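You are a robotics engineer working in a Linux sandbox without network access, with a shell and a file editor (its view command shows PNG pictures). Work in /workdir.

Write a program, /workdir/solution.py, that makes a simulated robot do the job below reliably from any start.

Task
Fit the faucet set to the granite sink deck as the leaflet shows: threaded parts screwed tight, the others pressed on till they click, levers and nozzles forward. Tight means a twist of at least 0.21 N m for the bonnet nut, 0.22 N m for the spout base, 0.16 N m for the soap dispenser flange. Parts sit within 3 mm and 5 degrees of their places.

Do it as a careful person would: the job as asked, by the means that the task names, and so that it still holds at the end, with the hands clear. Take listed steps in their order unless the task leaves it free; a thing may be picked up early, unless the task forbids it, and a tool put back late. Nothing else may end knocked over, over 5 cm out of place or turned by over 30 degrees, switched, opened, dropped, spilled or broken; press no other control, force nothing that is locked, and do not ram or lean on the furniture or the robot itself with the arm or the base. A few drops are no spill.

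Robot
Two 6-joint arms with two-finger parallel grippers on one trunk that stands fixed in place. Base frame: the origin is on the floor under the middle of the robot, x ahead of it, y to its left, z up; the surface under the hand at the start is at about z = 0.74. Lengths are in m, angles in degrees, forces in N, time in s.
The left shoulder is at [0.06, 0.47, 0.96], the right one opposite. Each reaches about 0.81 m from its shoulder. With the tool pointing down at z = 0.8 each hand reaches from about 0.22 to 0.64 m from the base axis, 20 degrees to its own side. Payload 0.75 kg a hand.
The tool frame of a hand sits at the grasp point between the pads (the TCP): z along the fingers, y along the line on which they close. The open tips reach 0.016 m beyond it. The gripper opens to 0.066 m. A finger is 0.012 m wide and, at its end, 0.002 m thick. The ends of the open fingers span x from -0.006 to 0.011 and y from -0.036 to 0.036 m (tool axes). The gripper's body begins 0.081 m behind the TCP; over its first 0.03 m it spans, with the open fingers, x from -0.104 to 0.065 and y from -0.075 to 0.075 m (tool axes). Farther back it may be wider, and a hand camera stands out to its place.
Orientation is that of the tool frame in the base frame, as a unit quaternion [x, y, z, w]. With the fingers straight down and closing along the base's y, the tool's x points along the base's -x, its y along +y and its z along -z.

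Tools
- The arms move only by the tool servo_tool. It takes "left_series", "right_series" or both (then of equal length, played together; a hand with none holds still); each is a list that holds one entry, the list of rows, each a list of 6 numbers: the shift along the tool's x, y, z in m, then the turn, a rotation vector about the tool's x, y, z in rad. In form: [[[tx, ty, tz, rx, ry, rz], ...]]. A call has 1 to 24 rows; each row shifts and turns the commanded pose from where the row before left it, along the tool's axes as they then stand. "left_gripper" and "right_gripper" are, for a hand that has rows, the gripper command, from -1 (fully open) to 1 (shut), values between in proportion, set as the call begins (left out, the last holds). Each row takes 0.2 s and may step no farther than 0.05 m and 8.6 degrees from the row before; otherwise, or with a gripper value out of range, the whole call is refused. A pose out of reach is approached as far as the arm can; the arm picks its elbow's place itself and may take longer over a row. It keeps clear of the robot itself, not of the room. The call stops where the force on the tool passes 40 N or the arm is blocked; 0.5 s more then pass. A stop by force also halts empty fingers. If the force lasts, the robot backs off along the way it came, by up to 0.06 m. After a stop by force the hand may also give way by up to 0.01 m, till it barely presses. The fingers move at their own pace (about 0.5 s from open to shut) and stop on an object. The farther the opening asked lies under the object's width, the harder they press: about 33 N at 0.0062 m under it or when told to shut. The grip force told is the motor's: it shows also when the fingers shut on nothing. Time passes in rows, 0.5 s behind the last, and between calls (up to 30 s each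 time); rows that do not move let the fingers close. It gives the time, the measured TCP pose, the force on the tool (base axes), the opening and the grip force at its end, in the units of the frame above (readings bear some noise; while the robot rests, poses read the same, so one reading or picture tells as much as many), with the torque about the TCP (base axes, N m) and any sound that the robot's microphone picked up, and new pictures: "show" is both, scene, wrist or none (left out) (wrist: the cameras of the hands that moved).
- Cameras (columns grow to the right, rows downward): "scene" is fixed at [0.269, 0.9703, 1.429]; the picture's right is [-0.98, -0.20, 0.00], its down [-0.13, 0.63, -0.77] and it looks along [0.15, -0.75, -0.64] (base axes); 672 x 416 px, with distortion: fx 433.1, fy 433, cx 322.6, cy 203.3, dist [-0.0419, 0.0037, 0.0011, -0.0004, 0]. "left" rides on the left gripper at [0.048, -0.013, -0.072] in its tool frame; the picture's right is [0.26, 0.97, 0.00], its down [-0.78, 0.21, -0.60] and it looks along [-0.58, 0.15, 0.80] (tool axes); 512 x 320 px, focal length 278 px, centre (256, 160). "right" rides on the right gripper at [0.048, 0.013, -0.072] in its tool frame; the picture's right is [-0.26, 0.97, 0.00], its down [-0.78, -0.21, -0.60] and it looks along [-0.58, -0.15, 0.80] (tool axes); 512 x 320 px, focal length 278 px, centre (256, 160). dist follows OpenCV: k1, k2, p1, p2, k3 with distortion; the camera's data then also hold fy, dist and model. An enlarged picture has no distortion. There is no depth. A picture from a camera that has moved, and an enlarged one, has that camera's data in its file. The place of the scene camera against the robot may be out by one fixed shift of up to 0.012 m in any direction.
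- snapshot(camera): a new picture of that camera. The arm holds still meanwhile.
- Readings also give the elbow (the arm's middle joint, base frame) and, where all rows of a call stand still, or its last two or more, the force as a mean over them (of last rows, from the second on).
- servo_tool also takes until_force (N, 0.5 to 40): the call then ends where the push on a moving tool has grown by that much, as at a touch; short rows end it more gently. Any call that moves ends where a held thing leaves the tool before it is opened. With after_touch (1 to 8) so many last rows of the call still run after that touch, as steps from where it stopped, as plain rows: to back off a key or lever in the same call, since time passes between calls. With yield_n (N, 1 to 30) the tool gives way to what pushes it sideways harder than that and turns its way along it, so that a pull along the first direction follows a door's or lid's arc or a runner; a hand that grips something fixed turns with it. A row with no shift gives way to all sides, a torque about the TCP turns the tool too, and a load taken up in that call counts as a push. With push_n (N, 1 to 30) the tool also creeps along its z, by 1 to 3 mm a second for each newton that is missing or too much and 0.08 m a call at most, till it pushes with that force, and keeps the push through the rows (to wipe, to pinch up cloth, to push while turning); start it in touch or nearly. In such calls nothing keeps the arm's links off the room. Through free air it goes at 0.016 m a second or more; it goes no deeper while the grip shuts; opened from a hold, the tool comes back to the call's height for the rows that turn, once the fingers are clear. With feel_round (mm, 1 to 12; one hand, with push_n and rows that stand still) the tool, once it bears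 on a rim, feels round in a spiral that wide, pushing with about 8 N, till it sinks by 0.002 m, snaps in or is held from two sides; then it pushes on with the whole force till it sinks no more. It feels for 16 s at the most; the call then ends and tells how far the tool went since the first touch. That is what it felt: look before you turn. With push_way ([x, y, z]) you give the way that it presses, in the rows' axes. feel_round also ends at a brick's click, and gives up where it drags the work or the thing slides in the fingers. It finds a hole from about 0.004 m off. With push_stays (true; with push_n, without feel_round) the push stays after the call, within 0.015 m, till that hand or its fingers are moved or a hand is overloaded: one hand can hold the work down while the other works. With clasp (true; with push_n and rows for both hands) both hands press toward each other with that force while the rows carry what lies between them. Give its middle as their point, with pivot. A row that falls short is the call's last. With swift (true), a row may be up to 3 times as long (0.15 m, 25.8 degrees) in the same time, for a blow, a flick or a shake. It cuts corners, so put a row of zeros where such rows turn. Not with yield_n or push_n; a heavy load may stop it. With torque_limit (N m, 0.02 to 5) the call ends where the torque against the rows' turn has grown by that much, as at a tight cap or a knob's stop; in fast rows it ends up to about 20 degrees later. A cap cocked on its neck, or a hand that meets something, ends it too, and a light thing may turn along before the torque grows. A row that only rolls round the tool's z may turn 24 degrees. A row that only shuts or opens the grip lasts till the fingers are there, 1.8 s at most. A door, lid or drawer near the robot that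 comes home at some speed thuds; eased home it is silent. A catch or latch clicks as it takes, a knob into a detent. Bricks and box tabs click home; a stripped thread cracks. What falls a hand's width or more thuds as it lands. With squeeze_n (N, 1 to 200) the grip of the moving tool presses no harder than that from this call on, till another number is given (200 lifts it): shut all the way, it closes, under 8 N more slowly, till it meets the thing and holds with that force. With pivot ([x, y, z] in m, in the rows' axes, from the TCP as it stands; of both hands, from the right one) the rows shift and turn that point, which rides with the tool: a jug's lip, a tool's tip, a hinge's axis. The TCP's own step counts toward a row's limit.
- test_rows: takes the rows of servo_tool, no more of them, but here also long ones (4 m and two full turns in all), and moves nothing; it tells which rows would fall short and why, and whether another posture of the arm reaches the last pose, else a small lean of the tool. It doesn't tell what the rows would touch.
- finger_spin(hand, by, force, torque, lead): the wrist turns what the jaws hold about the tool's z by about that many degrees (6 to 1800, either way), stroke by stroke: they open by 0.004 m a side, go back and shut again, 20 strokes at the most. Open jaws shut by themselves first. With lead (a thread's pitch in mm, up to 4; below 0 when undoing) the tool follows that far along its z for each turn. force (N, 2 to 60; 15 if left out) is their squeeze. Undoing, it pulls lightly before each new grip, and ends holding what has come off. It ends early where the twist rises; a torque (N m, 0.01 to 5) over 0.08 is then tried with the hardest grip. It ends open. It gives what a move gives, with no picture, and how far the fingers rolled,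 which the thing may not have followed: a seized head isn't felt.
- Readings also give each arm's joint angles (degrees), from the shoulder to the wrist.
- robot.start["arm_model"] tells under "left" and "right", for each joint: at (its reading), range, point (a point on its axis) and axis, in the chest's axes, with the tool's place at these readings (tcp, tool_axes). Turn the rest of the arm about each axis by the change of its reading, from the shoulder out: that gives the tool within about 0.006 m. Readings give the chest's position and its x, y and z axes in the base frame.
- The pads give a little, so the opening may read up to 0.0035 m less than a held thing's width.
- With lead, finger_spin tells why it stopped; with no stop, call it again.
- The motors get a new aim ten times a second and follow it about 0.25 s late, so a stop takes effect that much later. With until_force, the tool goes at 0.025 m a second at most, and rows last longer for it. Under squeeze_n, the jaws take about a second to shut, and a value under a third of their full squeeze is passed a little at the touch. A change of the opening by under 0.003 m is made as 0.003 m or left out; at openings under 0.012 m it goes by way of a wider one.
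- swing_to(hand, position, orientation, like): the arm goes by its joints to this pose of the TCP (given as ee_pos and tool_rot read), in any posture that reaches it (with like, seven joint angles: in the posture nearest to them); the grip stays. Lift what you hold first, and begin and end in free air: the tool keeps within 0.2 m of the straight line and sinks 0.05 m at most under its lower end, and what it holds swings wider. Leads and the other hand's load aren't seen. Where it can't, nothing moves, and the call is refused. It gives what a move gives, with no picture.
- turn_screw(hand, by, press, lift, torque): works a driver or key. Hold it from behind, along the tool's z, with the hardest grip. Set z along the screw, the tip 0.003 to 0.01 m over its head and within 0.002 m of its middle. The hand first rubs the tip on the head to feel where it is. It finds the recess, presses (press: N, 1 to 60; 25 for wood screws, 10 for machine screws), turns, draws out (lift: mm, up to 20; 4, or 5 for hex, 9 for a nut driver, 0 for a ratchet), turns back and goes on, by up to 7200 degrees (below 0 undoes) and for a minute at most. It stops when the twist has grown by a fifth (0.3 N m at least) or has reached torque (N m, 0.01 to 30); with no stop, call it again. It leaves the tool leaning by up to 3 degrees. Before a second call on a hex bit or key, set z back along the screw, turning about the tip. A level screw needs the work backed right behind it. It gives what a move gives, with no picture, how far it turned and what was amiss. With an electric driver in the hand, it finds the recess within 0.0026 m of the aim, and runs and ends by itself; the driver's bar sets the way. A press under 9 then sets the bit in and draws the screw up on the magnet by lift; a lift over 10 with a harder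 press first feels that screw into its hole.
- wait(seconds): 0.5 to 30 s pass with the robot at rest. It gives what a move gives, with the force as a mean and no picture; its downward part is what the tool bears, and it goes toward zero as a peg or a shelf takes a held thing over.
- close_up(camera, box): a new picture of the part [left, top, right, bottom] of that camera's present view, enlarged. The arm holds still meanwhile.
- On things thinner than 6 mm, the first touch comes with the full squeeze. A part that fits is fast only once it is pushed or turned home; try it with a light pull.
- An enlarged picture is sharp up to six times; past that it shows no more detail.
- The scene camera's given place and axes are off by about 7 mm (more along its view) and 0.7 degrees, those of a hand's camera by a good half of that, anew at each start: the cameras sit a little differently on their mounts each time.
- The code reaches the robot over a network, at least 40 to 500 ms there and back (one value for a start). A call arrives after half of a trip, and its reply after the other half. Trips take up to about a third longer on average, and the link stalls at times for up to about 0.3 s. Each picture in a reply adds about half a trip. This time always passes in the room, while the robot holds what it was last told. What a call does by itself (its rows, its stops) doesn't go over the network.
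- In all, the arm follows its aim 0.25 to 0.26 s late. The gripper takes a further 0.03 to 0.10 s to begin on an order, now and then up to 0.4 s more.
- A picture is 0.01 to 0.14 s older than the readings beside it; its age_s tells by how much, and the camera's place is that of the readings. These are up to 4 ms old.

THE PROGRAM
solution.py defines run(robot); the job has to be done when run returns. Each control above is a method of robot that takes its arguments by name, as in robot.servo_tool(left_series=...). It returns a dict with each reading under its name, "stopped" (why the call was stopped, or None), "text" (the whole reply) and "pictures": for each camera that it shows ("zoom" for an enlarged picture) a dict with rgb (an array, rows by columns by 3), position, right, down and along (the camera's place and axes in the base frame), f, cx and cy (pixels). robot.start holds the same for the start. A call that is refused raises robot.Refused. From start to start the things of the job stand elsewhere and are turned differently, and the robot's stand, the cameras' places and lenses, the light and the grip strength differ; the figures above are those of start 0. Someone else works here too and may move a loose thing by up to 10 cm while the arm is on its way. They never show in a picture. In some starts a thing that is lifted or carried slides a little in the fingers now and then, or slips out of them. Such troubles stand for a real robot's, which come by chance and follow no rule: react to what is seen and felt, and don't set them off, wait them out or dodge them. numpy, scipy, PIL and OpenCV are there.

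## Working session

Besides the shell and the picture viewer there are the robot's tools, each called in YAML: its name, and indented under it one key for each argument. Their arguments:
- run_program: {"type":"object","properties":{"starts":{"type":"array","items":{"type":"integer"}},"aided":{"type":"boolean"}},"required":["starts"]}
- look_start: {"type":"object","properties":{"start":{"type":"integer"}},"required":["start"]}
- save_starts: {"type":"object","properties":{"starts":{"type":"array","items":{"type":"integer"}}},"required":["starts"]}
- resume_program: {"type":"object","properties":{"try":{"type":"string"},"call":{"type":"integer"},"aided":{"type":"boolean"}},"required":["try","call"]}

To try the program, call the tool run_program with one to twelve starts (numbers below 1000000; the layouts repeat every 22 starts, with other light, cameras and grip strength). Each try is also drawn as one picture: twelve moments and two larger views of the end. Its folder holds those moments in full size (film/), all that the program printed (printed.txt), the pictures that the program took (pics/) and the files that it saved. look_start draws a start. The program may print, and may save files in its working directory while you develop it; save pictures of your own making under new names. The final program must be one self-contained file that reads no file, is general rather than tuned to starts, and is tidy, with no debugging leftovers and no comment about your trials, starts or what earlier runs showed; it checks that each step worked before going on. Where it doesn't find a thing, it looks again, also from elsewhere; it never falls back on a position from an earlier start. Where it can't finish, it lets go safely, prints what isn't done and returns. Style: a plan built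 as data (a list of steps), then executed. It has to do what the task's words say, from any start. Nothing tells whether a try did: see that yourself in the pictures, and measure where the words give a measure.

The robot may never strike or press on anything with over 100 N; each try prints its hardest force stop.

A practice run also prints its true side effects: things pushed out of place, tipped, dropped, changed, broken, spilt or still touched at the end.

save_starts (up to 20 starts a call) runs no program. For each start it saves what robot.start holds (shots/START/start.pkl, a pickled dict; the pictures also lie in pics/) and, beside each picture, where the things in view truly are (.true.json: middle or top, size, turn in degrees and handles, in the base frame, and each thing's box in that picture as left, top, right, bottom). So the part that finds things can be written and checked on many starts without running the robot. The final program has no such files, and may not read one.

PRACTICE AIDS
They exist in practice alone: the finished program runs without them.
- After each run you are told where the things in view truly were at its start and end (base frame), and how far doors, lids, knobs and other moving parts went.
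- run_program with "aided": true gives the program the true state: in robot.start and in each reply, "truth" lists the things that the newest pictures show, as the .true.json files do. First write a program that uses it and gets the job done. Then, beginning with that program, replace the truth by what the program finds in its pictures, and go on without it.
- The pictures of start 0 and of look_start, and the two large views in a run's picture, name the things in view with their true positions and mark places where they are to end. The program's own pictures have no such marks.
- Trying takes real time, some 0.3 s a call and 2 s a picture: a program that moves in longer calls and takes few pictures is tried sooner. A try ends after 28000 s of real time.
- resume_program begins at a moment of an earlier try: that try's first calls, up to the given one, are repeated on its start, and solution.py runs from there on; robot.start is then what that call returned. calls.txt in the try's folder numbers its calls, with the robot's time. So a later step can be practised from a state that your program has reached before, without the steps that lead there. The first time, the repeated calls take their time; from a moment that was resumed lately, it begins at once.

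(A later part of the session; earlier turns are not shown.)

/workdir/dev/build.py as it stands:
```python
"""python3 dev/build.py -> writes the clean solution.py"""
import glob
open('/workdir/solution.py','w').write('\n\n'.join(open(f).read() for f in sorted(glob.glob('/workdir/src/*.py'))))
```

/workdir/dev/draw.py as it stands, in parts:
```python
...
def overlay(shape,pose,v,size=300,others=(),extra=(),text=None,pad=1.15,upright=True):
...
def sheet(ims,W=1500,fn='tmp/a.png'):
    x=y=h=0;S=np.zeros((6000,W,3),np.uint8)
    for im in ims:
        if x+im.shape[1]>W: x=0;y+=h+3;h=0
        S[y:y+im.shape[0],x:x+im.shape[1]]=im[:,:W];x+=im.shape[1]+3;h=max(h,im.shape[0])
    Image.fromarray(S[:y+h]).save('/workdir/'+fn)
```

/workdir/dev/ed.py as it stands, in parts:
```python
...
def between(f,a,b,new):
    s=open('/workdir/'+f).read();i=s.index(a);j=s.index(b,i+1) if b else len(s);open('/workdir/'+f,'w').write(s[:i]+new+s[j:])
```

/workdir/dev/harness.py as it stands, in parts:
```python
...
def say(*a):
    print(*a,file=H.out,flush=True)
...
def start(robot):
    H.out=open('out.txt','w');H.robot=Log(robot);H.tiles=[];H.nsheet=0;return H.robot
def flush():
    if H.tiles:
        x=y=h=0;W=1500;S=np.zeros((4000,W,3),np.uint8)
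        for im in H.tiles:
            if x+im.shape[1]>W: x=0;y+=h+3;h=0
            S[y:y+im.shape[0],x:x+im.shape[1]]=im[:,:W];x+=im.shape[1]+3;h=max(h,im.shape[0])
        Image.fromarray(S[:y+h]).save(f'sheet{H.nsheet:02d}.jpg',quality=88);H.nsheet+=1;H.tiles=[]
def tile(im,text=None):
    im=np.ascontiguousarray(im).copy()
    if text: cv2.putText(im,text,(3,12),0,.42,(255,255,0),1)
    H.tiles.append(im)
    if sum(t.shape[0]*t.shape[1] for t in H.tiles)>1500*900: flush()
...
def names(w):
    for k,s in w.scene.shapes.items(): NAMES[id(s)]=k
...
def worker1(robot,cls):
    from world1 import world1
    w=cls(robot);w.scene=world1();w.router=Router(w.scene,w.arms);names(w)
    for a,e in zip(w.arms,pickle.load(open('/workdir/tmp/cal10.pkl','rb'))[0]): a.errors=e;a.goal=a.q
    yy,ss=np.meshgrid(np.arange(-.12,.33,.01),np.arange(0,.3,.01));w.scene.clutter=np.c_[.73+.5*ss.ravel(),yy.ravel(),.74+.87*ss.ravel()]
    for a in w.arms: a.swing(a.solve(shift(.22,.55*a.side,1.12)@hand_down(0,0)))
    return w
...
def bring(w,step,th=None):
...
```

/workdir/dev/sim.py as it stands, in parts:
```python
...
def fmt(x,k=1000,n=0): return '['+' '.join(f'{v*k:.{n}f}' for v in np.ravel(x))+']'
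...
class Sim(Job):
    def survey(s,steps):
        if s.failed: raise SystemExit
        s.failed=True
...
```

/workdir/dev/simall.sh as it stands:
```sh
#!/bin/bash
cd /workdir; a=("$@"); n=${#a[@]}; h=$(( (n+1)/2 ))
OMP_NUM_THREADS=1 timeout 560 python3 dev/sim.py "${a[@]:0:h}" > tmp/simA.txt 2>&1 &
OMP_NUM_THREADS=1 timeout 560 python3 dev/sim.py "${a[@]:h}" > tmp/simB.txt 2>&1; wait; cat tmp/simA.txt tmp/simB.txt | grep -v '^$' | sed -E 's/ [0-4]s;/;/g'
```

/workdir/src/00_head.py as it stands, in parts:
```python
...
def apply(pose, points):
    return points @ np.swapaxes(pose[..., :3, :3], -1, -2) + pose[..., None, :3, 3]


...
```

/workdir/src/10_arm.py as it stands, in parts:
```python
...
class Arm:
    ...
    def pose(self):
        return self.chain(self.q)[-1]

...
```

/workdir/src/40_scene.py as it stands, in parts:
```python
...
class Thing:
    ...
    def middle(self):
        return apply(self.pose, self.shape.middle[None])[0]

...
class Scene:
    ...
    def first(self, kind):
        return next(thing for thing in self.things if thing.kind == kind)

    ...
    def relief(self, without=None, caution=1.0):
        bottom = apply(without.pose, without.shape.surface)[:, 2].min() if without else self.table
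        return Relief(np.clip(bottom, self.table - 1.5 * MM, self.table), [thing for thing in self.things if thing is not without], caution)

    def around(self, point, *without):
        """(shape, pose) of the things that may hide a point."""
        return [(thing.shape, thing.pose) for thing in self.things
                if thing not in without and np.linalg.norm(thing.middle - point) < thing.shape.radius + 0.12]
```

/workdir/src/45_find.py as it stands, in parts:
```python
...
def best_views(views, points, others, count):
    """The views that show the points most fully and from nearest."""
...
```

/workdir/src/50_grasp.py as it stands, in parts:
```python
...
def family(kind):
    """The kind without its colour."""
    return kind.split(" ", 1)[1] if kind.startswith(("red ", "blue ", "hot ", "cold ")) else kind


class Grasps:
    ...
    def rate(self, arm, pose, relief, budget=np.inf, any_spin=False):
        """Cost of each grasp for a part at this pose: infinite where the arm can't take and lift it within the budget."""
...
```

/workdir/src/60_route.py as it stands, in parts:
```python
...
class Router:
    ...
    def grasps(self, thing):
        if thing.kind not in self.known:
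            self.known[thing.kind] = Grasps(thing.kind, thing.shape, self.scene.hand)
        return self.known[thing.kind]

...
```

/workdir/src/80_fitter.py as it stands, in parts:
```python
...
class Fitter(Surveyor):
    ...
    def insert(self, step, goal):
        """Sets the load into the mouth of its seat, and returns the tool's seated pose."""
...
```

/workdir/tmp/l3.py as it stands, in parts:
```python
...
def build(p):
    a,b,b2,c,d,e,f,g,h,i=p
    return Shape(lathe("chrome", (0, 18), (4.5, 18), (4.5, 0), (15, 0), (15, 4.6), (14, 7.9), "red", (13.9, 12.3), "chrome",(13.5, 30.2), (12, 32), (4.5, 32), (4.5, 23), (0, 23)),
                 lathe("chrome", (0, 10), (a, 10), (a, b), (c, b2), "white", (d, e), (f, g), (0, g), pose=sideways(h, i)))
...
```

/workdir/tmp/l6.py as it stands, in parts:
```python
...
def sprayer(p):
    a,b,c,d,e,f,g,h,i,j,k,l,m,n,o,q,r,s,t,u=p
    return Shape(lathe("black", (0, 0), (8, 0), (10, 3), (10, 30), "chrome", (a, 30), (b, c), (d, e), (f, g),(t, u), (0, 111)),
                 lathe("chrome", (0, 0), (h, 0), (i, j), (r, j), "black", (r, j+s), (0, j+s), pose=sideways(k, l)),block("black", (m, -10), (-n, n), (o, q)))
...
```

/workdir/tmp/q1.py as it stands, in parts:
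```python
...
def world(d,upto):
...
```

```bash
cd /workdir
cat > tmp/e1.py <<'EOF'
import sys;sys.path.insert(0,'dev')
from ed import *
between('dev/harness.py','def worker1(','def resumed','')
between('dev/harness.py','def bring(','','''def save_scene(w,V=None):
    pickle.dump((w.scene.table,[(t.kind,t.pose,t.loose) for t in w.scene.things]),open('things.pkl','wb'))
    pickle.dump([a.errors for a in w.arms],open('errors.pkl','wb'))
''')
EOF
python3 tmp/e1.py
cat > solution.py <<'EOF'
import sys; sys.path.insert(0,'/workdir/dev')
from harness import *
class J(Job):
    def find_all(s,views,steps,points=None):
        t=time.process_time();r=super().find_all(views,steps,points);say('FIND',len(views),r,round(time.process_time()-t));s.V=views
        if points is not None: pickle.dump(([a.errors for a in s.arms],points,s.arm.reply.get('truth')),open('cal.pkl','wb'))
        return r
def run(robot):
    robot=start(robot);w=J(robot,PLAN);names(w)
    try:
        w.survey(PLAN);save_scene(w)
        for th in w.scene.things[7:]:
            o=w.scene.around(th.middle,th);b=best_views(w.V,apply(th.pose,th.shape.points),o,1)
            if b: tile(overlay(th.shape,th.pose,b[0],size=120,others=o,text=th.kind))
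    except Failed as e: say('FAILED',e)
    finally: flush()
EOF
```

```text
(no output)
```

run_program:
  starts: [1,3,4,7,8,10,12,14,15,16,18,19]
  aided: true

```text
start 1: the program ran to its end; ended at 222 s after 63 calls; force stops 0; side effects: none; picture: runs/032_start1/film.png
truly, at the start (base frame, m): granite sink deck middle [0.626, 0.106, 0.791], turned -91.0 degrees; red faucet cartridge middle [0.556, -0.235, 0.796], turned -91.0 degrees; handle escutcheon middle [0.396, 0.408, 0.758], turned 118.0 degrees; blue faucet cartridge middle [0.555, -0.291, 0.796], turned -91.0 degrees; handle escutcheon middle [0.435, -0.36, 0.758], turned -175.0 degrees; spout gasket middle [0.439, -0.26, 0.787], turned -91.0 degrees; soap pump middle [0.735, -0.301, 0.748], turned -171.0 degrees; side sprayer middle [0.478, 0.211, 0.754], turned -79.0 degrees; bonnet nut middle [0.366, 0.273, 0.748], turned -64.0 degrees; hot lever handle middle [0.489, 0.269, 0.756], turned -88.0 degrees; red index button middle [0.5, -0.233, 0.779], turned -91.0 degrees; bonnet nut middle [0.501, 0.094, 0.748], turned 143.0 degrees; cold lever handle middle [0.4, -0.049, 0.756], turned -63.0 degrees; blue index button middle [0.499, -0.289, 0.779], turned -91.0 degrees; spout base middle [0.455, -0.155, 0.76], turned 161.0 degrees; gooseneck spout middle [0.676, 0.423, 0.848], turned -90.0 degrees
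truly, at the end (base frame, m): granite sink deck middle [0.626, 0.106, 0.791], turned -91.0 degrees; red faucet cartridge middle [0.556, -0.235, 0.796], turned -91.0 degrees; handle escutcheon middle [0.396, 0.408, 0.758], turned 118.0 degrees; blue faucet cartridge middle [0.555, -0.291, 0.796], turned -91.0 degrees; handle escutcheon middle [0.435, -0.36, 0.758], turned -175.0 degrees; spout gasket middle [0.439, -0.26, 0.787], turned -91.0 degrees; soap pump middle [0.735, -0.301, 0.748], turned -171.0 degrees; side sprayer middle [0.478, 0.211, 0.754], turned -79.0 degrees; bonnet nut middle [0.366, 0.273, 0.748], turned -64.0 degrees; hot lever handle middle [0.489, 0.269, 0.756], turned -88.0 degrees; red index button middle [0.5, -0.233, 0.779], turned -91.0 degrees; bonnet nut middle [0.501, 0.094, 0.748], turned 143.0 degrees; cold lever handle middle [0.4, -0.049, 0.756], turned -63.0 degrees; blue index button middle [0.499, -0.289, 0.779], turned -91.0 degrees; spout base middle [0.455, -0.155, 0.76], turned 161.0 degrees; gooseneck spout middle [0.676, 0.423, 0.848], turned -90.0 degrees

start 3: the program ran to its end; ended at 186 s after 63 calls; force stops 0; side effects: none; picture: runs/032_start3/film.png
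truly, at the start (base frame, m): granite sink deck middle [0.536, 0.183, 0.791], turned -83.0 degrees; red faucet cartridge middle [0.562, -0.131, 0.796], turned -88.0 degrees; handle escutcheon middle [0.334, 0.518, 0.758], turned -167.0 degrees; blue faucet cartridge middle [0.565, -0.187, 0.796], turned -88.0 degrees; handle escutcheon middle [0.315, 0.044, 0.758], turned -87.0 degrees; spout gasket middle [0.447, -0.164, 0.787], turned -88.0 degrees; soap pump middle [0.309, -0.066, 0.748], turned -19.0 degrees; side sprayer middle [0.499, 0.662, 0.754], turned -30.0 degrees; bonnet nut middle [0.397, 0.304, 0.748], turned 96.0 degrees; hot lever handle middle [0.361, 0.678, 0.756], turned 46.0 degrees; red index button middle [0.506, -0.134, 0.779], turned -88.0 degrees; bonnet nut middle [0.415, 0.39, 0.748], turned -52.0 degrees; cold lever handle middle [0.383, 0.14, 0.756], turned 31.0 degrees; blue index button middle [0.509, -0.19, 0.779], turned -88.0 degrees; spout base middle [0.303, 0.206, 0.76], turned -89.0 degrees; gooseneck spout middle [0.547, 0.519, 0.848], turned -88.0 degrees
truly, at the end (base frame, m): granite sink deck middle [0.536, 0.183, 0.791], turned -83.0 degrees; red faucet cartridge middle [0.562, -0.131, 0.796], turned -88.0 degrees; handle escutcheon middle [0.334, 0.518, 0.758], turned -167.0 degrees; blue faucet cartridge middle [0.565, -0.187, 0.796], turned -88.0 degrees; handle escutcheon middle [0.315, 0.044, 0.758], turned -87.0 degrees; spout gasket middle [0.447, -0.164, 0.787], turned -88.0 degrees; soap pump middle [0.309, -0.066, 0.748], turned -19.0 degrees; side sprayer middle [0.499, 0.662, 0.754], turned -30.0 degrees; bonnet nut middle [0.397, 0.304, 0.748], turned 96.0 degrees; hot lever handle middle [0.361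, 0.678, 0.756], turned 46.0 degrees; red index button middle [0.506, -0.134, 0.779], turned -88.0 degrees; bonnet nut middle [0.415, 0.39, 0.748], turned -52.0 degrees; cold lever handle middle [0.383, 0.14, 0.756], turned 31.0 degrees; blue index button middle [0.509, -0.19, 0.779], turned -88.0 degrees; spout base middle [0.303, 0.206, 0.76], turned -89.0 degrees; gooseneck spout middle [0.547, 0.519, 0.848], turned -88.0 degrees

start 4: the program ran to its end; ended at 216 s after 62 calls; force stops 0; side effects: none; picture: runs/032_start4/film.png
truly, at the start (base frame, m): granite sink deck middle [0.555, 0.165, 0.791], turned -90.0 degrees; red faucet cartridge middle [0.537, -0.152, 0.796], turned -90.0 degrees; handle escutcheon middle [0.314, 0.493, 0.758], turned 176.0 degrees; blue faucet cartridge middle [0.537, -0.208, 0.796], turned -90.0 degrees; handle escutcheon middle [0.33, -0.099, 0.758], turned -56.0 degrees; spout gasket middle [0.42, -0.18, 0.787], turned -90.0 degrees; soap pump middle [0.625, -0.303, 0.748], turned -112.0 degrees; side sprayer middle [0.377, 0.535, 0.754], turned -156.0 degrees; bonnet nut middle [0.329, 0.414, 0.748], turned -64.0 degrees; hot lever handle middle [0.471, 0.623, 0.756], turned 154.0 degrees; red index button middle [0.481, -0.152, 0.779], turned -90.0 degrees; bonnet nut middle [0.352, 0.04, 0.748], turned 92.0 degrees; cold lever handle middle [0.387, 0.136, 0.756], turned -138.0 degrees; blue index button middle [0.481, -0.208, 0.779], turned -90.0 degrees; spout base middle [0.414, 0.355, 0.76], turned 148.0 degrees; gooseneck spout middle [0.607, 0.511, 0.848], turned -91.0 degrees
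truly, at the end (base frame, m): granite sink deck middle [0.555, 0.165, 0.791], turned -90.0 degrees; red faucet cartridge middle [0.537, -0.152, 0.796], turned -90.0 degrees; handle escutcheon middle [0.314, 0.493, 0.758], turned 176.0 degrees; blue faucet cartridge middle [0.537, -0.208, 0.796], turned -90.0 degrees; handle escutcheon middle [0.33, -0.099, 0.758], turned -56.0 degrees; spout gasket middle [0.42, -0.18, 0.787], turned -90.0 degrees; soap pump middle [0.625, -0.303, 0.748], turned -112.0 degrees; side sprayer middle [0.377, 0.535, 0.754], turned -156.0 degrees; bonnet nut middle [0.329, 0.414, 0.748], turned -64.0 degrees; hot lever handle middle [0.471, 0.623, 0.756], turned 154.0 degrees; red index button middle [0.481, -0.152, 0.779], turned -90.0 degrees; bonnet nut middle [0.352, 0.04, 0.748], turned 92.0 degrees; cold lever handle middle [0.387, 0.136, 0.756], turned -138.0 degrees; blue index button middle [0.481, -0.208, 0.779], turned -90.0 degrees; spout base middle [0.414, 0.355, 0.76], turned 148.0 degrees; gooseneck spout middle [0.607, 0.511, 0.848], turned -91.0 degrees

start 7: the program ran to its end; ended at 183 s after 62 calls; force stops 0; side effects: none; picture: runs/032_start7/film.png
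truly, at the start (base frame, m): granite sink deck middle [0.598, -0.07, 0.791], turned -92.0 degrees; red faucet cartridge middle [0.537, -0.352, 0.796], turned -90.0 degrees; handle escutcheon middle [0.383, 0.26, 0.758], turned 81.0 degrees; blue faucet cartridge middle [0.537, -0.408, 0.796], turned -90.0 degrees; handle escutcheon middle [0.392, -0.275, 0.758], turned 164.0 degrees; spout gasket middle [0.42, -0.38, 0.787], turned -90.0 degrees; soap pump middle [0.589, -0.492, 0.748], turned 167.0 degrees; side sprayer middle [0.358, 0.375, 0.754], turned -3.0 degrees; bonnet nut middle [0.338, 0.187, 0.748], turned -24.0 degrees; hot lever handle middle [0.471, 0.449, 0.756], turned -169.0 degrees; red index button middle [0.481, -0.352, 0.779], turned -90.0 degrees; bonnet nut middle [0.37, -0.111, 0.748], turned -99.0 degrees; cold lever handle middle [0.459, -0.131, 0.756], turned -10.0 degrees; blue index button middle [0.481, -0.408, 0.779], turned -90.0 degrees; spout base middle [0.365, 0.107, 0.76], turned 90.0 degrees; gooseneck spout middle [0.597, 0.267, 0.848], turned -83.0 degrees
truly, at the end (base frame, m): granite sink deck middle [0.598, -0.07, 0.791], turned -92.0 degrees; red faucet cartridge middle [0.537, -0.352, 0.796], turned -90.0 degrees; handle escutcheon middle [0.383, 0.26, 0.758], turned 81.0 degrees; blue faucet cartridge middle [0.537, -0.408, 0.796], turned -90.0 degrees; handle escutcheon middle [0.392, -0.275, 0.758], turned 164.0 degrees; spout gasket middle [0.42, -0.38, 0.787], turned -90.0 degrees; soap pump middle [0.589, -0.492, 0.748], turned 167.0 degrees; side sprayer middle [0.358, 0.375, 0.754], turned -3.0 degrees; bonnet nut middle [0.338, 0.187, 0.748], turned -24.0 degrees; hot lever handle middle [0.471,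 0.449, 0.756], turned -169.0 degrees; red index button middle [0.481, -0.352, 0.779], turned -90.0 degrees; bonnet nut middle [0.37, -0.111, 0.748], turned -99.0 degrees; cold lever handle middle [0.459, -0.131, 0.756], turned -10.0 degrees; blue index button middle [0.481, -0.408, 0.779], turned -90.0 degrees; spout base middle [0.365, 0.107, 0.76], turned 90.0 degrees; gooseneck spout middle [0.597, 0.267, 0.848], turned -83.0 degrees

start 8: the program ran to its end; ended at 191 s after 61 calls; force stops 0; side effects: none; picture: runs/032_start8/film.png
truly, at the start (base frame, m): granite sink deck middle [0.558, 0.05, 0.791], turned -90.0 degrees; red faucet cartridge middle [0.537, -0.252, 0.796], turned -90.0 degrees; handle escutcheon middle [0.324, 0.356, 0.758], turned -160.0 degrees; blue faucet cartridge middle [0.537, -0.308, 0.796], turned -90.0 degrees; handle escutcheon middle [0.362, -0.081, 0.758], turned -85.0 degrees; spout gasket middle [0.42, -0.28, 0.787], turned -90.0 degrees; soap pump middle [0.722, -0.374, 0.748], turned 76.0 degrees; side sprayer middle [0.671, 0.38, 0.754], turned -120.0 degrees; bonnet nut middle [0.346, 0.176, 0.748], turned 79.0 degrees; hot lever handle middle [0.486, 0.515, 0.756], turned 166.0 degrees; red index button middle [0.481, -0.252, 0.779], turned -90.0 degrees; bonnet nut middle [0.456, -0.041, 0.748], turned -62.0 degrees; cold lever handle middle [0.38, 0.056, 0.756], turned 0.0 degrees; blue index button middle [0.481, -0.308, 0.779], turned -90.0 degrees; spout base middle [0.444, 0.081, 0.76], turned -6.0 degrees; gooseneck spout middle [0.546, 0.378, 0.848], turned -81.0 degrees
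truly, at the end (base frame, m): granite sink deck middle [0.558, 0.05, 0.791], turned -90.0 degrees; handle escutcheon middle [0.324, 0.356, 0.758], turned -160.0 degrees; handle escutcheon middle [0.362, -0.081, 0.758], turned -85.0 degrees; spout gasket middle [0.42, -0.28, 0.787], turned -90.0 degrees; soap pump middle [0.722, -0.374, 0.748], turned 76.0 degrees; side sprayer middle [0.671, 0.38, 0.754], turned -120.0 degrees; bonnet nut middle [0.346, 0.176, 0.748], turned 79.0 degrees; hot lever handle middle [0.486, 0.515, 0.756], turned 166.0 degrees; bonnet nut middle [0.456, -0.041, 0.748], turned -62.0 degrees; cold lever handle middle [0.38, 0.056, 0.756], turned 0.0 degrees; spout base middle [0.444, 0.081, 0.76], turned -6.0 degrees; gooseneck spout middle [0.546, 0.378, 0.848], turned -81.0 degrees; soap dispenser flange middle [0.347, -0.153, 0.752], turned 135.0 degrees; soap pump head middle [0.667, 0.094, 0.751], turned 155.0 degrees; sprayer holder middle [0.696, -0.205, 0.76], turned 66.0 degrees; air gap cap middle [0.446, 0.25, 0.749], turned 73.0 degrees

start 10: the program ran to its end; ended at 184 s after 60 calls; force stops 0; side effects: none; picture: runs/032_start10/film.png
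truly, at the start (base frame, m): granite sink deck middle [0.585, 0.101, 0.791], turned -89.0 degrees; red faucet cartridge middle [0.522, -0.2, 0.796], turned -85.0 degrees; handle escutcheon middle [0.34, 0.389, 0.758], turned 26.0 degrees; blue faucet cartridge middle [0.526, -0.256, 0.796], turned -85.0 degrees; handle escutcheon middle [0.315, -0.157, 0.758], turned -154.0 degrees; spout gasket middle [0.407, -0.237, 0.787], turned -85.0 degrees; soap pump middle [0.7, -0.18, 0.748], turned 118.0 degrees; side sprayer middle [0.425, 0.561, 0.754], turned -31.0 degrees; bonnet nut middle [0.365, 0.304, 0.748], turned 144.0 degrees; hot lever handle middle [0.439, 0.284, 0.756], turned -19.0 degrees; red index button middle [0.466, -0.204, 0.779], turned -85.0 degrees; bonnet nut middle [0.344, -0.04, 0.748], turned -113.0 degrees; cold lever handle middle [0.459, -0.057, 0.756], turned -5.0 degrees; blue index button middle [0.47, -0.26, 0.779], turned -85.0 degrees; spout base middle [0.353, 0.193, 0.76], turned -42.0 degrees; gooseneck spout middle [0.568, 0.441, 0.848], turned -91.0 degrees
truly, at the end (base frame, m): granite sink deck middle [0.585, 0.101, 0.791], turned -89.0 degrees; red faucet cartridge middle [0.522, -0.2, 0.796], turned -85.0 degrees; handle escutcheon middle [0.34, 0.389, 0.758], turned 26.0 degrees; blue faucet cartridge middle [0.526, -0.256, 0.796], turned -85.0 degrees; handle escutcheon middle [0.315, -0.157, 0.758], turned -154.0 degrees; spout gasket middle [0.407, -0.237, 0.787], turned -85.0 degrees; soap pump middle [0.7, -0.18, 0.748], turned 118.0 degrees; side sprayer middle [0.425, 0.561, 0.754], turned -31.0 degrees; bonnet nut middle [0.365, 0.304, 0.748], turned 144.0 degrees; hot lever handle middle [0.439, 0.284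, 0.756], turned -19.0 degrees; red index button middle [0.466, -0.204, 0.779], turned -85.0 degrees; bonnet nut middle [0.344, -0.04, 0.748], turned -113.0 degrees; cold lever handle middle [0.459, -0.057, 0.756], turned -5.0 degrees; blue index button middle [0.47, -0.26, 0.779], turned -85.0 degrees; spout base middle [0.353, 0.193, 0.76], turned -42.0 degrees; gooseneck spout middle [0.568, 0.441, 0.848], turned -91.0 degrees

start 12: the program ran to its end; ended at 210 s after 63 calls; force stops 0; side effects: none; picture: runs/032_start12/film.png
truly, at the start (base frame, m): granite sink deck middle [0.555, -0.085, 0.791], turned -90.0 degrees; red faucet cartridge middle [0.558, -0.44, 0.796], turned -91.0 degrees; handle escutcheon middle [0.439, -0.115, 0.758], turned 168.0 degrees; blue faucet cartridge middle [0.557, -0.496, 0.796], turned -91.0 degrees; handle escutcheon middle [0.337, -0.23, 0.758], turned 118.0 degrees; spout gasket middle [0.441, -0.466, 0.787], turned -91.0 degrees; soap pump middle [0.659, -0.287, 0.748], turned -161.0 degrees; side sprayer middle [0.58, 0.227, 0.754], turned 135.0 degrees; bonnet nut middle [0.338, 0.065, 0.748], turned 96.0 degrees; hot lever handle middle [0.447, 0.137, 0.756], turned 3.0 degrees; red index button middle [0.502, -0.439, 0.779], turned -91.0 degrees; bonnet nut middle [0.656, -0.067, 0.748], turned 127.0 degrees; cold lever handle middle [0.411, -0.215, 0.756], turned -11.0 degrees; blue index button middle [0.501, -0.495, 0.779], turned -91.0 degrees; spout base middle [0.311, 0.27, 0.76], turned -93.0 degrees; gooseneck spout middle [0.524, 0.296, 0.848], turned -89.0 degrees
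truly, at the end (base frame, m): granite sink deck middle [0.555, -0.085, 0.791], turned -90.0 degrees; red faucet cartridge middle [0.558, -0.44, 0.796], turned -91.0 degrees; handle escutcheon middle [0.439, -0.115, 0.758], turned 168.0 degrees; blue faucet cartridge middle [0.557, -0.496, 0.796], turned -91.0 degrees; handle escutcheon middle [0.337, -0.23, 0.758], turned 118.0 degrees; spout gasket middle [0.441, -0.466, 0.787], turned -91.0 degrees; soap pump middle [0.659, -0.287, 0.748], turned -161.0 degrees; side sprayer middle [0.58, 0.227, 0.754], turned 135.0 degrees; bonnet nut middle [0.338, 0.065, 0.748], turned 96.0 degrees; hot lever handle middle [0.447, 0.137, 0.756], turned 3.0 degrees; red index button middle [0.502, -0.439, 0.779], turned -91.0 degrees; bonnet nut middle [0.656, -0.067, 0.748], turned 127.0 degrees; cold lever handle middle [0.411, -0.215, 0.756], turned -11.0 degrees; blue index button middle [0.501, -0.495, 0.779], turned -91.0 degrees; spout base middle [0.311, 0.27, 0.76], turned -93.0 degrees; gooseneck spout middle [0.524, 0.296, 0.848], turned -89.0 degrees

start 14: the program ran to its end; ended at 181 s after 62 calls; force stops 0; side effects: none; picture: runs/032_start14/film.png
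truly, at the start (base frame, m): granite sink deck middle [0.528, 0.037, 0.791], turned -92.0 degrees; red faucet cartridge middle [0.487, -0.302, 0.796], turned -90.0 degrees; handle escutcheon middle [0.454, 0.517, 0.758], turned -165.0 degrees; blue faucet cartridge middle [0.487, -0.358, 0.796], turned -90.0 degrees; handle escutcheon middle [0.3, -0.195, 0.758], turned 137.0 degrees; spout gasket middle [0.37, -0.33, 0.787], turned -90.0 degrees; soap pump middle [0.492, -0.442, 0.748], turned -90.0 degrees; side sprayer middle [0.269, 0.297, 0.754], turned -136.0 degrees; bonnet nut middle [0.381, 0.406, 0.748], turned -87.0 degrees; hot lever handle middle [0.348, 0.244, 0.756], turned 6.0 degrees; red index button middle [0.431, -0.302, 0.779], turned -90.0 degrees; bonnet nut middle [0.291, -0.08, 0.748], turned -8.0 degrees; cold lever handle middle [0.406, -0.186, 0.756], turned 55.0 degrees; blue index button middle [0.431, -0.358, 0.779], turned -90.0 degrees; gooseneck spout middle [0.578, 0.4, 0.848], turned -83.0 degrees; soap dispenser flange middle [0.284, -0.298, 0.752], turned -58.0 degrees
truly, at the end (base frame, m): granite sink deck middle [0.528, 0.037, 0.791], turned -92.0 degrees; red faucet cartridge middle [0.487, -0.302, 0.796], turned -90.0 degrees; handle escutcheon middle [0.454, 0.517, 0.758], turned -165.0 degrees; blue faucet cartridge middle [0.487, -0.358, 0.796], turned -90.0 degrees; handle escutcheon middle [0.3, -0.195, 0.758], turned 137.0 degrees; spout gasket middle [0.37, -0.33, 0.787], turned -90.0 degrees; soap pump middle [0.492, -0.442, 0.748], turned -90.0 degrees; side sprayer middle [0.269, 0.297, 0.754], turned -136.0 degrees; bonnet nut middle [0.381, 0.406, 0.748], turned -87.0 degrees; hot lever handle middle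 [0.348, 0.244, 0.756], turned 6.0 degrees; red index button middle [0.431, -0.302, 0.779], turned -90.0 degrees; bonnet nut middle [0.291, -0.08, 0.748], turned -8.0 degrees; cold lever handle middle [0.406, -0.186, 0.756], turned 55.0 degrees; blue index button middle [0.431, -0.358, 0.779], turned -90.0 degrees; spout base middle [0.304, 0.08, 0.76], turned -172.0 degrees; gooseneck spout middle [0.578, 0.4, 0.848], turned -83.0 degrees

start 15: the program ran to its end; ended at 186 s after 60 calls; force stops 0; side effects: none; picture: runs/032_start15/film.png
truly, at the start (base frame, m): granite sink deck middle [0.555, 0.06, 0.791], turned -90.0 degrees; red faucet cartridge middle [0.531, -0.264, 0.796], turned -101.0 degrees; handle escutcheon middle [0.339, 0.318, 0.758], turned 45.0 degrees; blue faucet cartridge middle [0.52, -0.319, 0.796], turned -101.0 degrees; handle escutcheon middle [0.363, -0.16, 0.758], turned -4.0 degrees; spout gasket middle [0.411, -0.269, 0.787], turned -101.0 degrees; soap pump middle [0.733, -0.299, 0.748], turned 156.0 degrees; side sprayer middle [0.518, 0.53, 0.754], turned -61.0 degrees; bonnet nut middle [0.349, 0.248, 0.748], turned -97.0 degrees; hot lever handle middle [0.429, 0.281, 0.756], turned -19.0 degrees; red index button middle [0.476, -0.253, 0.779], turned -101.0 degrees; bonnet nut middle [0.31, 0.178, 0.748], turned -29.0 degrees; cold lever handle middle [0.44, -0.006, 0.756], turned -41.0 degrees; blue index button middle [0.465, -0.308, 0.779], turned -101.0 degrees; spout base middle [0.381, 0.166, 0.76], turned 17.0 degrees; gooseneck spout middle [0.544, 0.41, 0.848], turned -90.0 degrees
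truly, at the end (base frame, m): granite sink deck middle [0.555, 0.06, 0.791], turned -90.0 degrees; handle escutcheon middle [0.339, 0.318, 0.758], turned 45.0 degrees; handle escutcheon middle [0.363, -0.16, 0.758], turned -4.0 degrees; spout gasket middle [0.411, -0.269, 0.787], turned -101.0 degrees; side sprayer middle [0.518, 0.53, 0.754], turned -61.0 degrees; bonnet nut middle [0.349, 0.248, 0.748], turned -97.0 degrees; hot lever handle middle [0.429, 0.281, 0.756], turned -19.0 degrees; red index button middle [0.476, -0.253, 0.779], turned -101.0 degrees; bonnet nut middle [0.31, 0.178, 0.748], turned -29.0 degrees; cold lever handle middle [0.44, -0.006, 0.756], turned -41.0 degrees; blue index button middle [0.465, -0.308, 0.779], turned -101.0 degrees; spout base middle [0.381, 0.166, 0.76], turned 17.0 degrees; gooseneck spout middle [0.544, 0.41, 0.848], turned -90.0 degrees; soap dispenser flange middle [0.31, -0.261, 0.752], turned 75.0 degrees; soap pump head middle [0.456, 0.099, 0.751], turned -4.0 degrees; sprayer holder middle [0.453, -0.16, 0.76], turned -76.0 degrees

start 16: the program ran to its end; ended at 213 s after 62 calls; force stops 0; side effects: none; picture: runs/032_start16/film.png
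truly, at the start (base frame, m): granite sink deck middle [0.487, 0.016, 0.791], turned -89.0 degrees; red faucet cartridge middle [0.487, -0.302, 0.796], turned -90.0 degrees; handle escutcheon middle [0.287, 0.011, 0.758], turned 23.0 degrees; blue faucet cartridge middle [0.487, -0.358, 0.796], turned -90.0 degrees; handle escutcheon middle [0.281, -0.194, 0.758], turned 108.0 degrees; spout gasket middle [0.37, -0.33, 0.787], turned -90.0 degrees; soap pump middle [0.63, -0.364, 0.748], turned -179.0 degrees; side sprayer middle [0.372, 0.442, 0.754], turned 2.0 degrees; bonnet nut middle [0.269, 0.252, 0.748], turned -175.0 degrees; hot lever handle middle [0.359, 0.263, 0.756], turned -28.0 degrees; red index button middle [0.431, -0.302, 0.779], turned -90.0 degrees; bonnet nut middle [0.289, -0.126, 0.748], turned 89.0 degrees; cold lever handle middle [0.286, -0.378, 0.756], turned 2.0 degrees; blue index button middle [0.431, -0.358, 0.779], turned -90.0 degrees; spout base middle [0.272, 0.105, 0.76], turned -90.0 degrees; gooseneck spout middle [0.539, 0.382, 0.848], turned -89.0 degrees
truly, at the end (base frame, m): granite sink deck middle [0.487, 0.016, 0.791], turned -89.0 degrees; red faucet cartridge middle [0.487, -0.302, 0.796], turned -90.0 degrees; handle escutcheon middle [0.287, 0.011, 0.758], turned 23.0 degrees; blue faucet cartridge middle [0.487, -0.358, 0.796], turned -90.0 degrees; handle escutcheon middle [0.281, -0.194, 0.758], turned 108.0 degrees; spout gasket middle [0.37, -0.33, 0.787], turned -90.0 degrees; soap pump middle [0.63, -0.364, 0.748], turned -179.0 degrees; side sprayer middle [0.372, 0.442, 0.754], turned 2.0 degrees; bonnet nut middle [0.269, 0.252, 0.748], turned -175.0 degrees; hot lever handle middle [0.359,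 0.263, 0.756], turned -28.0 degrees; red index button middle [0.431, -0.302, 0.779], turned -90.0 degrees; bonnet nut middle [0.289, -0.126, 0.748], turned 89.0 degrees; cold lever handle middle [0.286, -0.378, 0.756], turned 2.0 degrees; blue index button middle [0.431, -0.358, 0.779], turned -90.0 degrees; spout base middle [0.272, 0.105, 0.76], turned -90.0 degrees; gooseneck spout middle [0.539, 0.382, 0.848], turned -89.0 degrees

start 18: the program ran to its end; ended at 201 s after 64 calls; force stops 0; side effects: none; picture: runs/032_start18/film.png
truly, at the start (base frame, m): granite sink deck middle [0.555, 0.015, 0.791], turned -90.0 degrees; red faucet cartridge middle [0.548, -0.315, 0.796], turned -75.0 degrees; handle escutcheon middle [0.335, 0.152, 0.758], turned 171.0 degrees; blue faucet cartridge middle [0.562, -0.369, 0.796], turned -75.0 degrees; handle escutcheon middle [0.357, -0.106, 0.758], turned -130.0 degrees; spout gasket middle [0.442, -0.371, 0.787], turned -75.0 degrees; soap pump middle [0.313, -0.317, 0.748], turned -81.0 degrees; side sprayer middle [0.44, 0.406, 0.754], turned 130.0 degrees; bonnet nut middle [0.34, 0.361, 0.748], turned 84.0 degrees; hot lever handle middle [0.418, 0.211, 0.756], turned -4.0 degrees; red index button middle [0.494, -0.329, 0.779], turned -75.0 degrees; bonnet nut middle [0.668, -0.118, 0.748], turned 89.0 degrees; cold lever handle middle [0.408, 0.042, 0.756], turned -18.0 degrees; blue index button middle [0.508, -0.383, 0.779], turned -75.0 degrees; spout base middle [0.441, -0.043, 0.76], turned 88.0 degrees; gooseneck spout middle [0.549, 0.343, 0.848], turned -80.0 degrees
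truly, at the end (base frame, m): granite sink deck middle [0.555, 0.015, 0.791], turned -90.0 degrees; red faucet cartridge middle [0.548, -0.315, 0.796], turned -75.0 degrees; handle escutcheon middle [0.335, 0.152, 0.758], turned 171.0 degrees; blue faucet cartridge middle [0.562, -0.369, 0.796], turned -75.0 degrees; handle escutcheon middle [0.357, -0.106, 0.758], turned -130.0 degrees; spout gasket middle [0.442, -0.371, 0.787], turned -75.0 degrees; soap pump middle [0.313, -0.317, 0.748], turned -81.0 degrees; side sprayer middle [0.44, 0.406, 0.754], turned 130.0 degrees; bonnet nut middle [0.34, 0.361, 0.748], turned 84.0 degrees; hot lever handle middle [0.418, 0.211, 0.756], turned -4.0 degrees; red index button middle [0.494, -0.329, 0.779], turned -75.0 degrees; bonnet nut middle [0.668, -0.118, 0.748], turned 89.0 degrees; cold lever handle middle [0.408, 0.042, 0.756], turned -18.0 degrees; blue index button middle [0.508, -0.383, 0.779], turned -75.0 degrees; spout base middle [0.441, -0.043, 0.76], turned 88.0 degrees; gooseneck spout middle [0.549, 0.343, 0.848], turned -80.0 degrees

start 19: the program ran to its end; ended at 204 s after 62 calls; force stops 0; side effects: none; picture: runs/032_start19/film.png
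truly, at the start (base frame, m): granite sink deck middle [0.588, -0.041, 0.791], turned -94.0 degrees; red faucet cartridge middle [0.507, -0.333, 0.796], turned -85.0 degrees; handle escutcheon middle [0.369, 0.171, 0.758], turned -179.0 degrees; blue faucet cartridge middle [0.512, -0.389, 0.796], turned -85.0 degrees; handle escutcheon middle [0.343, -0.14, 0.758], turned -164.0 degrees; spout gasket middle [0.393, -0.371, 0.787], turned -85.0 degrees; soap pump middle [0.738, -0.425, 0.748], turned -49.0 degrees; side sprayer middle [0.459, 0.147, 0.754], turned -127.0 degrees; bonnet nut middle [0.365, 0.264, 0.748], turned 151.0 degrees; hot lever handle middle [0.377, -0.04, 0.756], turned 168.0 degrees; red index button middle [0.451, -0.338, 0.779], turned -85.0 degrees; bonnet nut middle [0.425, -0.255, 0.748], turned -109.0 degrees; cold lever handle middle [0.445, -0.148, 0.756], turned -178.0 degrees; blue index button middle [0.456, -0.394, 0.779], turned -85.0 degrees; spout base middle [0.312, -0.067, 0.76], turned -1.0 degrees; gooseneck spout middle [0.615, 0.283, 0.848], turned -86.0 degrees
truly, at the end (base frame, m): granite sink deck middle [0.588, -0.041, 0.791], turned -94.0 degrees; handle escutcheon middle [0.369, 0.171, 0.758], turned -179.0 degrees; blue faucet cartridge middle [0.512, -0.389, 0.796], turned -85.0 degrees; spout gasket middle [0.393, -0.371, 0.787], turned -85.0 degrees; soap pump middle [0.738, -0.425, 0.748], turned -49.0 degrees; side sprayer middle [0.459, 0.147, 0.754], turned -127.0 degrees; bonnet nut middle [0.365, 0.264, 0.748], turned 151.0 degrees; hot lever handle middle [0.377, -0.04, 0.756], turned 168.0 degrees; bonnet nut middle [0.425, -0.255, 0.748], turned -109.0 degrees; cold lever handle middle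 [0.445, -0.148, 0.756], turned -178.0 degrees; spout base middle [0.312, -0.067, 0.76], turned -1.0 degrees; gooseneck spout middle [0.615, 0.283, 0.848], turned -86.0 degrees; soap dispenser flange middle [0.326, -0.254, 0.752], turned 3.0 degrees; soap pump head middle [0.433, 0.027, 0.751], turned 9.0 degrees; sprayer holder middle [0.445, -0.527, 0.76], turned -115.0 degrees; air gap cap middle [0.469, 0.381, 0.749], turned 18.0 degrees
```

```bash
cd /workdir
grep -H "FIND\|FAILED" runs/032*/out.txt | sed 's/runs.032_//; s/.out.txt//' | tr '\n' ';'; cat > tmp/q4.py <<'EOF'
from q1 import *
import os
D=sorted([d.split('/')[-2] for d in glob.glob('runs/03[12]_*/things.pkl')],key=lambda d:int(d.split('start')[1]))
if __name__=='__main__':
  for d in D:
    W=world(d,0);sc=W.scene;deck=sc.first('deck').pose;row=[]
    for t in sc.things:
        if t.kind in GRIPS or family(t.kind) in GRIPS:
            g=W.router.grasps(t);c=[min(g.rate(a,t.pose,sc.relief(t,k)).min() for a in W.arms) for k in (1,)]
            if c[0]>5:
                c+=[min(g.rate(a,t.pose,sc.relief(t,k)).min() for a in W.arms) for k in (.33,0)]
                row.append(f'{t.kind} {fmt(t.middle[:2])} rel{fmt((t.middle-deck[:3,3])[:2])} reach {min(np.linalg.norm((t.middle-a.shoulder)[:2]) for a in W.arms)*1e3:.0f} {fmt(c,1)}')
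    print(d[4:],len(sc.things),fmt(deck[:2,3]),'leaf',fmt(sc.first('leaflet').pose[0,3]-deck[0,3]),'; '.join(row),flush=True)
EOF
echo; OMP_NUM_THREADS=1 python3 tmp/q4.py
```

```text
start1:FIND 54 [] 45;start10:FIND 54 [] 44;start12:FIND 54 [] 46;start14:FIND 54 [] 46;start15:FIND 54 [] 47;start16:FIND 54 [] 48;start18:FIND 54 [] 51;start19:FIND 54 [] 46;start3:FIND 54 [] 46;start4:FIND 54 [] 41;start7:FIND 54 [] 46;start8:FIND 54 [] 46;
start0 30 [611 186] leaf [126] 
start1 30 [620 112] leaf [116] pump [733 -295] rel[113 -407] reach 695 [7 4 3]; spout [668 431] rel[48 318] reach 609 [5 5 5]
start2 30 [558 10] leaf [177] cap [677 181] rel[120 172] reach 681 [inf inf inf]
start3 30 [542 179] leaf [145] 
start4 30 [553 166] leaf [163] cap [648 132] rel[95 -34] reach 678 [inf inf inf]
start5 30 [505 9] leaf [166] cap [606 86] rel[101 77] reach 667 [inf inf inf]; pump head [630 5] rel[125 -3] reach 735 [inf inf inf]
start6 30 [507 16] leaf [192] nut [610 -14] rel[103 -31] reach 715 [inf inf inf]
start7 30 [593 -66] leaf [126] 
start8 30 [553 51] leaf [190] pump head [663 95] rel[110 44] reach 710 [inf inf inf]; sprayer [666 381] rel[112 330] reach 612 [inf inf inf]
start9 30 [607 65] leaf [107] sprayer [440 283] rel[-167 218] reach 423 [inf inf 2]
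start10 30 [588 98] leaf [136] pump [701 -185] rel[113 -282] reach 701 [inf 3 3]
start11 30 [499 210] leaf [152] 
start12 30 [558 -87] leaf [149] nut [660 -70] rel[102 17] reach 721 [inf inf inf]; pump [661 -290] rel[103 -203] reach 628 [inf 2 2]; sprayer [585 226] rel[27 313] reach 579 [inf 1 1]
start13 30 [619 90] leaf [162] cap [716 218] rel[97 128] reach 703 [inf inf inf]; holder [756 -211] rel[137 -300] reach 743 [inf inf inf]
start14 30 [530 43] leaf [158] 
start15 30 [554 62] leaf [134] 
start16 30 [489 18] leaf [186] 
start17 30 [508 68] leaf [168] 
start18 30 [558 9] leaf [182] cap [664 154] rel[107 145] reach 682 [inf inf inf]; nut [669 -125] rel[111 -134] reach 700 [inf inf inf]; sprayer [446 401] rel[-112 392] reach 393 [inf inf inf]; spout base [449 359] rel[-109 350] reach 405 [inf inf inf]
start19 30 [585 -45] leaf [100] 
```

```bash
cd /workdir && cat > tmp/q5.py <<'EOF'
from q4 import *
def plan_view(sc,text='',k=.42,extra=()):
    im=np.full((int(680*k),int(1320*k),3),40,np.uint8);px=lambda P:np.c_[(0.72-P[:,1])*1e3*k,(0.9-P[:,0])*1e3*k]
    for t in sorted(sc.things,key=lambda t:t.middle[2]):
        P=apply(t.pose,t.shape.surface);P=P[np.argsort(P[:,2])];P=P[P[:,0]<.9];p=px(P).astype(int);ok=(p>=0).all(1)&(p<im.shape[1::-1]).all(1)
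        col=cv2.applyColorMap(np.clip((P[:,2]-sc.table)*1e3*2.5+40,0,255).astype(np.uint8)[:,None],cv2.COLORMAP_TURBO)[:,0,::-1]
        im[p[ok,1],p[ok,0]]=col[ok]
        if t.kind=='deck':
            f=P[:,2]<sc.table+.01;im[p[f,1],p[f,0]]=255
    for t in sc.things:
        if t.loose and family(t.kind) in GRIPS and family(t.kind) not in SLOTS: cv2.putText(im,t.kind.split()[-1][:4],tuple((px(t.middle[None])[0]+[-10,-9]).astype(int).tolist()),0,.3,(255,255,255),1)
    for s in(1,-1): cv2.circle(im,tuple(px(np.array([[.06,.47*s]]))[0].astype(int).tolist()),int(650*k),(110,110,110),1)
    for P in extra:
        p=px(P).astype(int);ok=(p>=0).all(1)&(p<im.shape[1::-1]).all(1);im[p[ok,1],p[ok,0]]=(255,0,255)
    cv2.putText(im,text,(3,12),0,.45,(255,255,0),1);return im
if __name__=='__main__':
    from draw import sheet
    sheet([plan_view(world(d,0).scene,d,.37) for d in D if int(d.split('start')[1]) in (2,4,5,6,8,12,13,18,9)],W=1480)
EOF
OMP_NUM_THREADS=1 python3 tmp/q5.py
```

```text
(no output)
```

View /workdir/tmp/a.png

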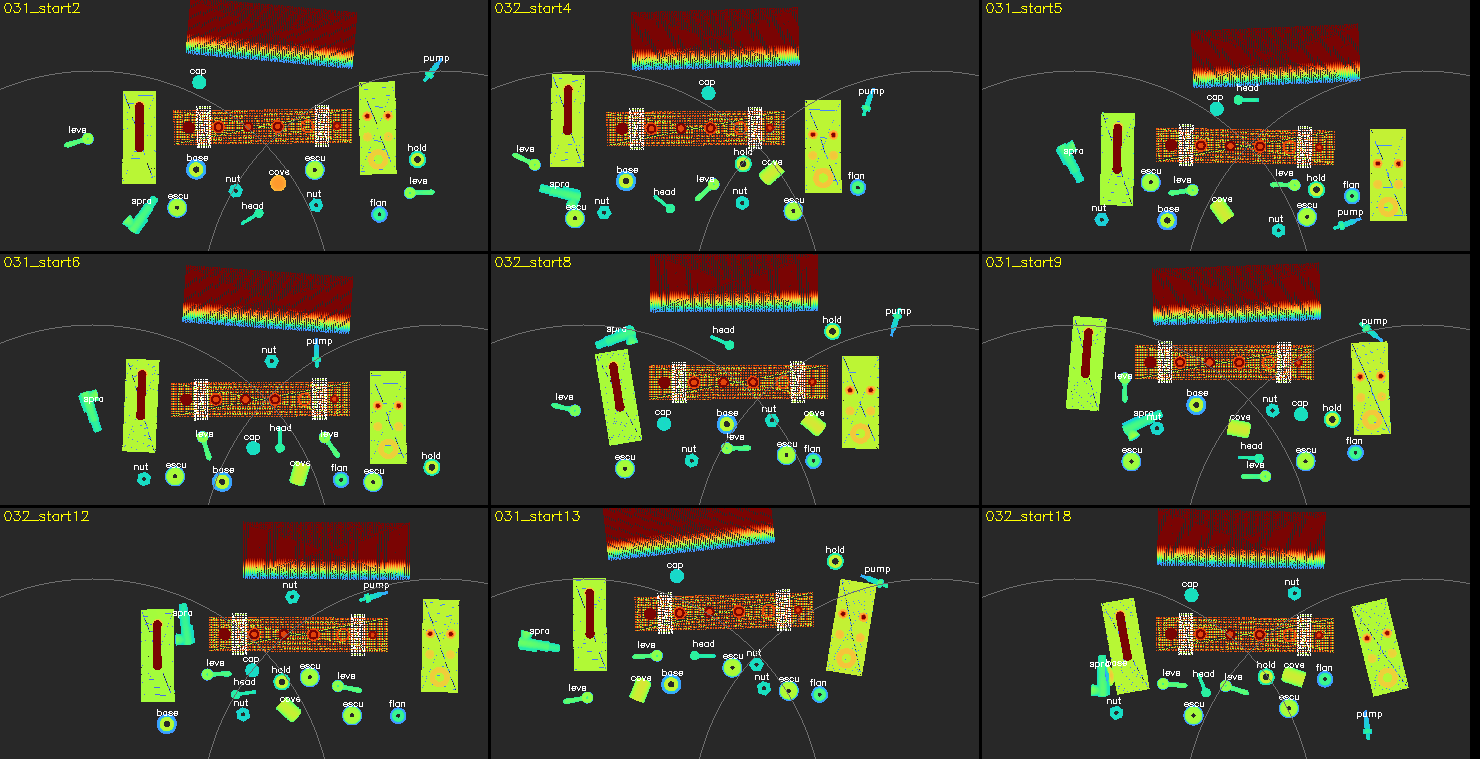

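```bash
cd /workdir
cat runs/011_start1/solution.py | tail -32 | cut -c1-200; ls runs/011_start1/pics | grep -c png; ls runs/011_start1/pics | grep png | tail -22 | tr '\n' ' '
```

```text
    def zoom(a,v,P,size,tag):
        c,d=v.project(P);h=max(27,.65*size*v.focal/d)
        robot.note('tag',tag);box=[int(c[0]-1.6*h),int(c[1]-h),int(c[0]+1.6*h),int(c[1]+h)]
        try: robot.close_up(camera=a.name,box=np.clip(box,0,[512,320,512,320]).tolist())
        except robot.Refused as e: print(e,file=out)
    for a in arms: a.swing(a.solve(shift(.22,.55*a.side,1.12)@hand_down(0,0)))
    def view_of(a,P,tilt,dist):
        for k in range(1500):
            R=hand_down(rng.uniform(-150,150)*DEG,rng.uniform(*tilt)*DEG)@turn(0,rng.uniform(-12,12)*DEG)
            d=R[:3,:3]@unit(np.array([-.48,.13*a.side,.86]))
            eye=P-d*rng.uniform(*dist);Tt=shift(*(eye-R[:3,:3]@[.048,-.013*a.side,-.072]))@R;q=a.solve(Tt)
            p=Tt[:3,3]
            if a.comfortable(q) and p[2]>.87 and eye[2]>.88 and .15<p[0]<deck['centre'][0]-(.05 if p[2]>1 else .14) and p[1]*a.side>-.15 and q[2]<140*DEG and abs(q[0])<100*DEG and (p[2]>1.04 or np.lin
    jobs=[('flange',(.366,-.155,.75),.06),('pump head',(.385,.215,.75),.08),('holder',(.576,-.37,.755),.06),('cover',(.385,.1,.755),.08),('cap',(.46,.393,.75),.07),('pump',(.733,-.295,.745),.075),('sp
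    for a in arms:
        for n,P,size in jobs:
            P=np.array(P)
            if (P[1]>0.03)!=(a.side>0): continue
            for tilt,dist in(((30,50),(.22,.55)),((20,40),(.22,.5)),((5,25),(.22,.5)),((-35,-10),(.22,.4))):
                q=view_of(a,P,tilt,dist)
                if q is None: print('no view',n,tilt,file=out);continue
                goto(a,q);robot.note('tag','cal');zoom(a,shot(a),P,size,(n,P))
        park(a)
    L,R=arms
    for a,b in((L,R),(R,L)):
        b.follow([b.solve(shift(.33,-.2*a.side,.98)@hand_down(70*DEG*a.side,50*DEG))],rest=3)
        for gap,yaw in((.066,0),(.066,-90),(.066,90),(.02,45),(.0,0),(.0,-90))[:6 if a is L else 2]:
            a.set_gap(gap);a.follow([a.solve(shift(.42,.14*a.side,.98)@hand_down(yaw*DEG*a.side,0))],rest=4)
            robot.note('tag',('self',));shot(a)
            tag=('gripper',a.name,a.read.copy(),a.gap);robot.note('tag','cal');v=shot(b)
            zoom(b,v,apply(a.pose,np.array([[0,0,-.02]]))[0],.07,tag);zoom(b,v,apply(a.pose,np.array([[-.02,0,-.1]]))[0],.2,tag)
        a.set_gap(.066);park(a);park(b)
103
154_zoom.png 155_zoom.png 158_left.png 159_right.png 160_zoom.png 161_zoom.png 163_left.png 164_right.png 165_zoom.png 166_zoom.png 169_left.png 170_right.png 171_zoom.png 172_zoom.png 178_right.png 179_left.png 180_zoom.png 181_zoom.png 184_right.png 185_left.png 186_zoom.png 187_zoom.png 
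```

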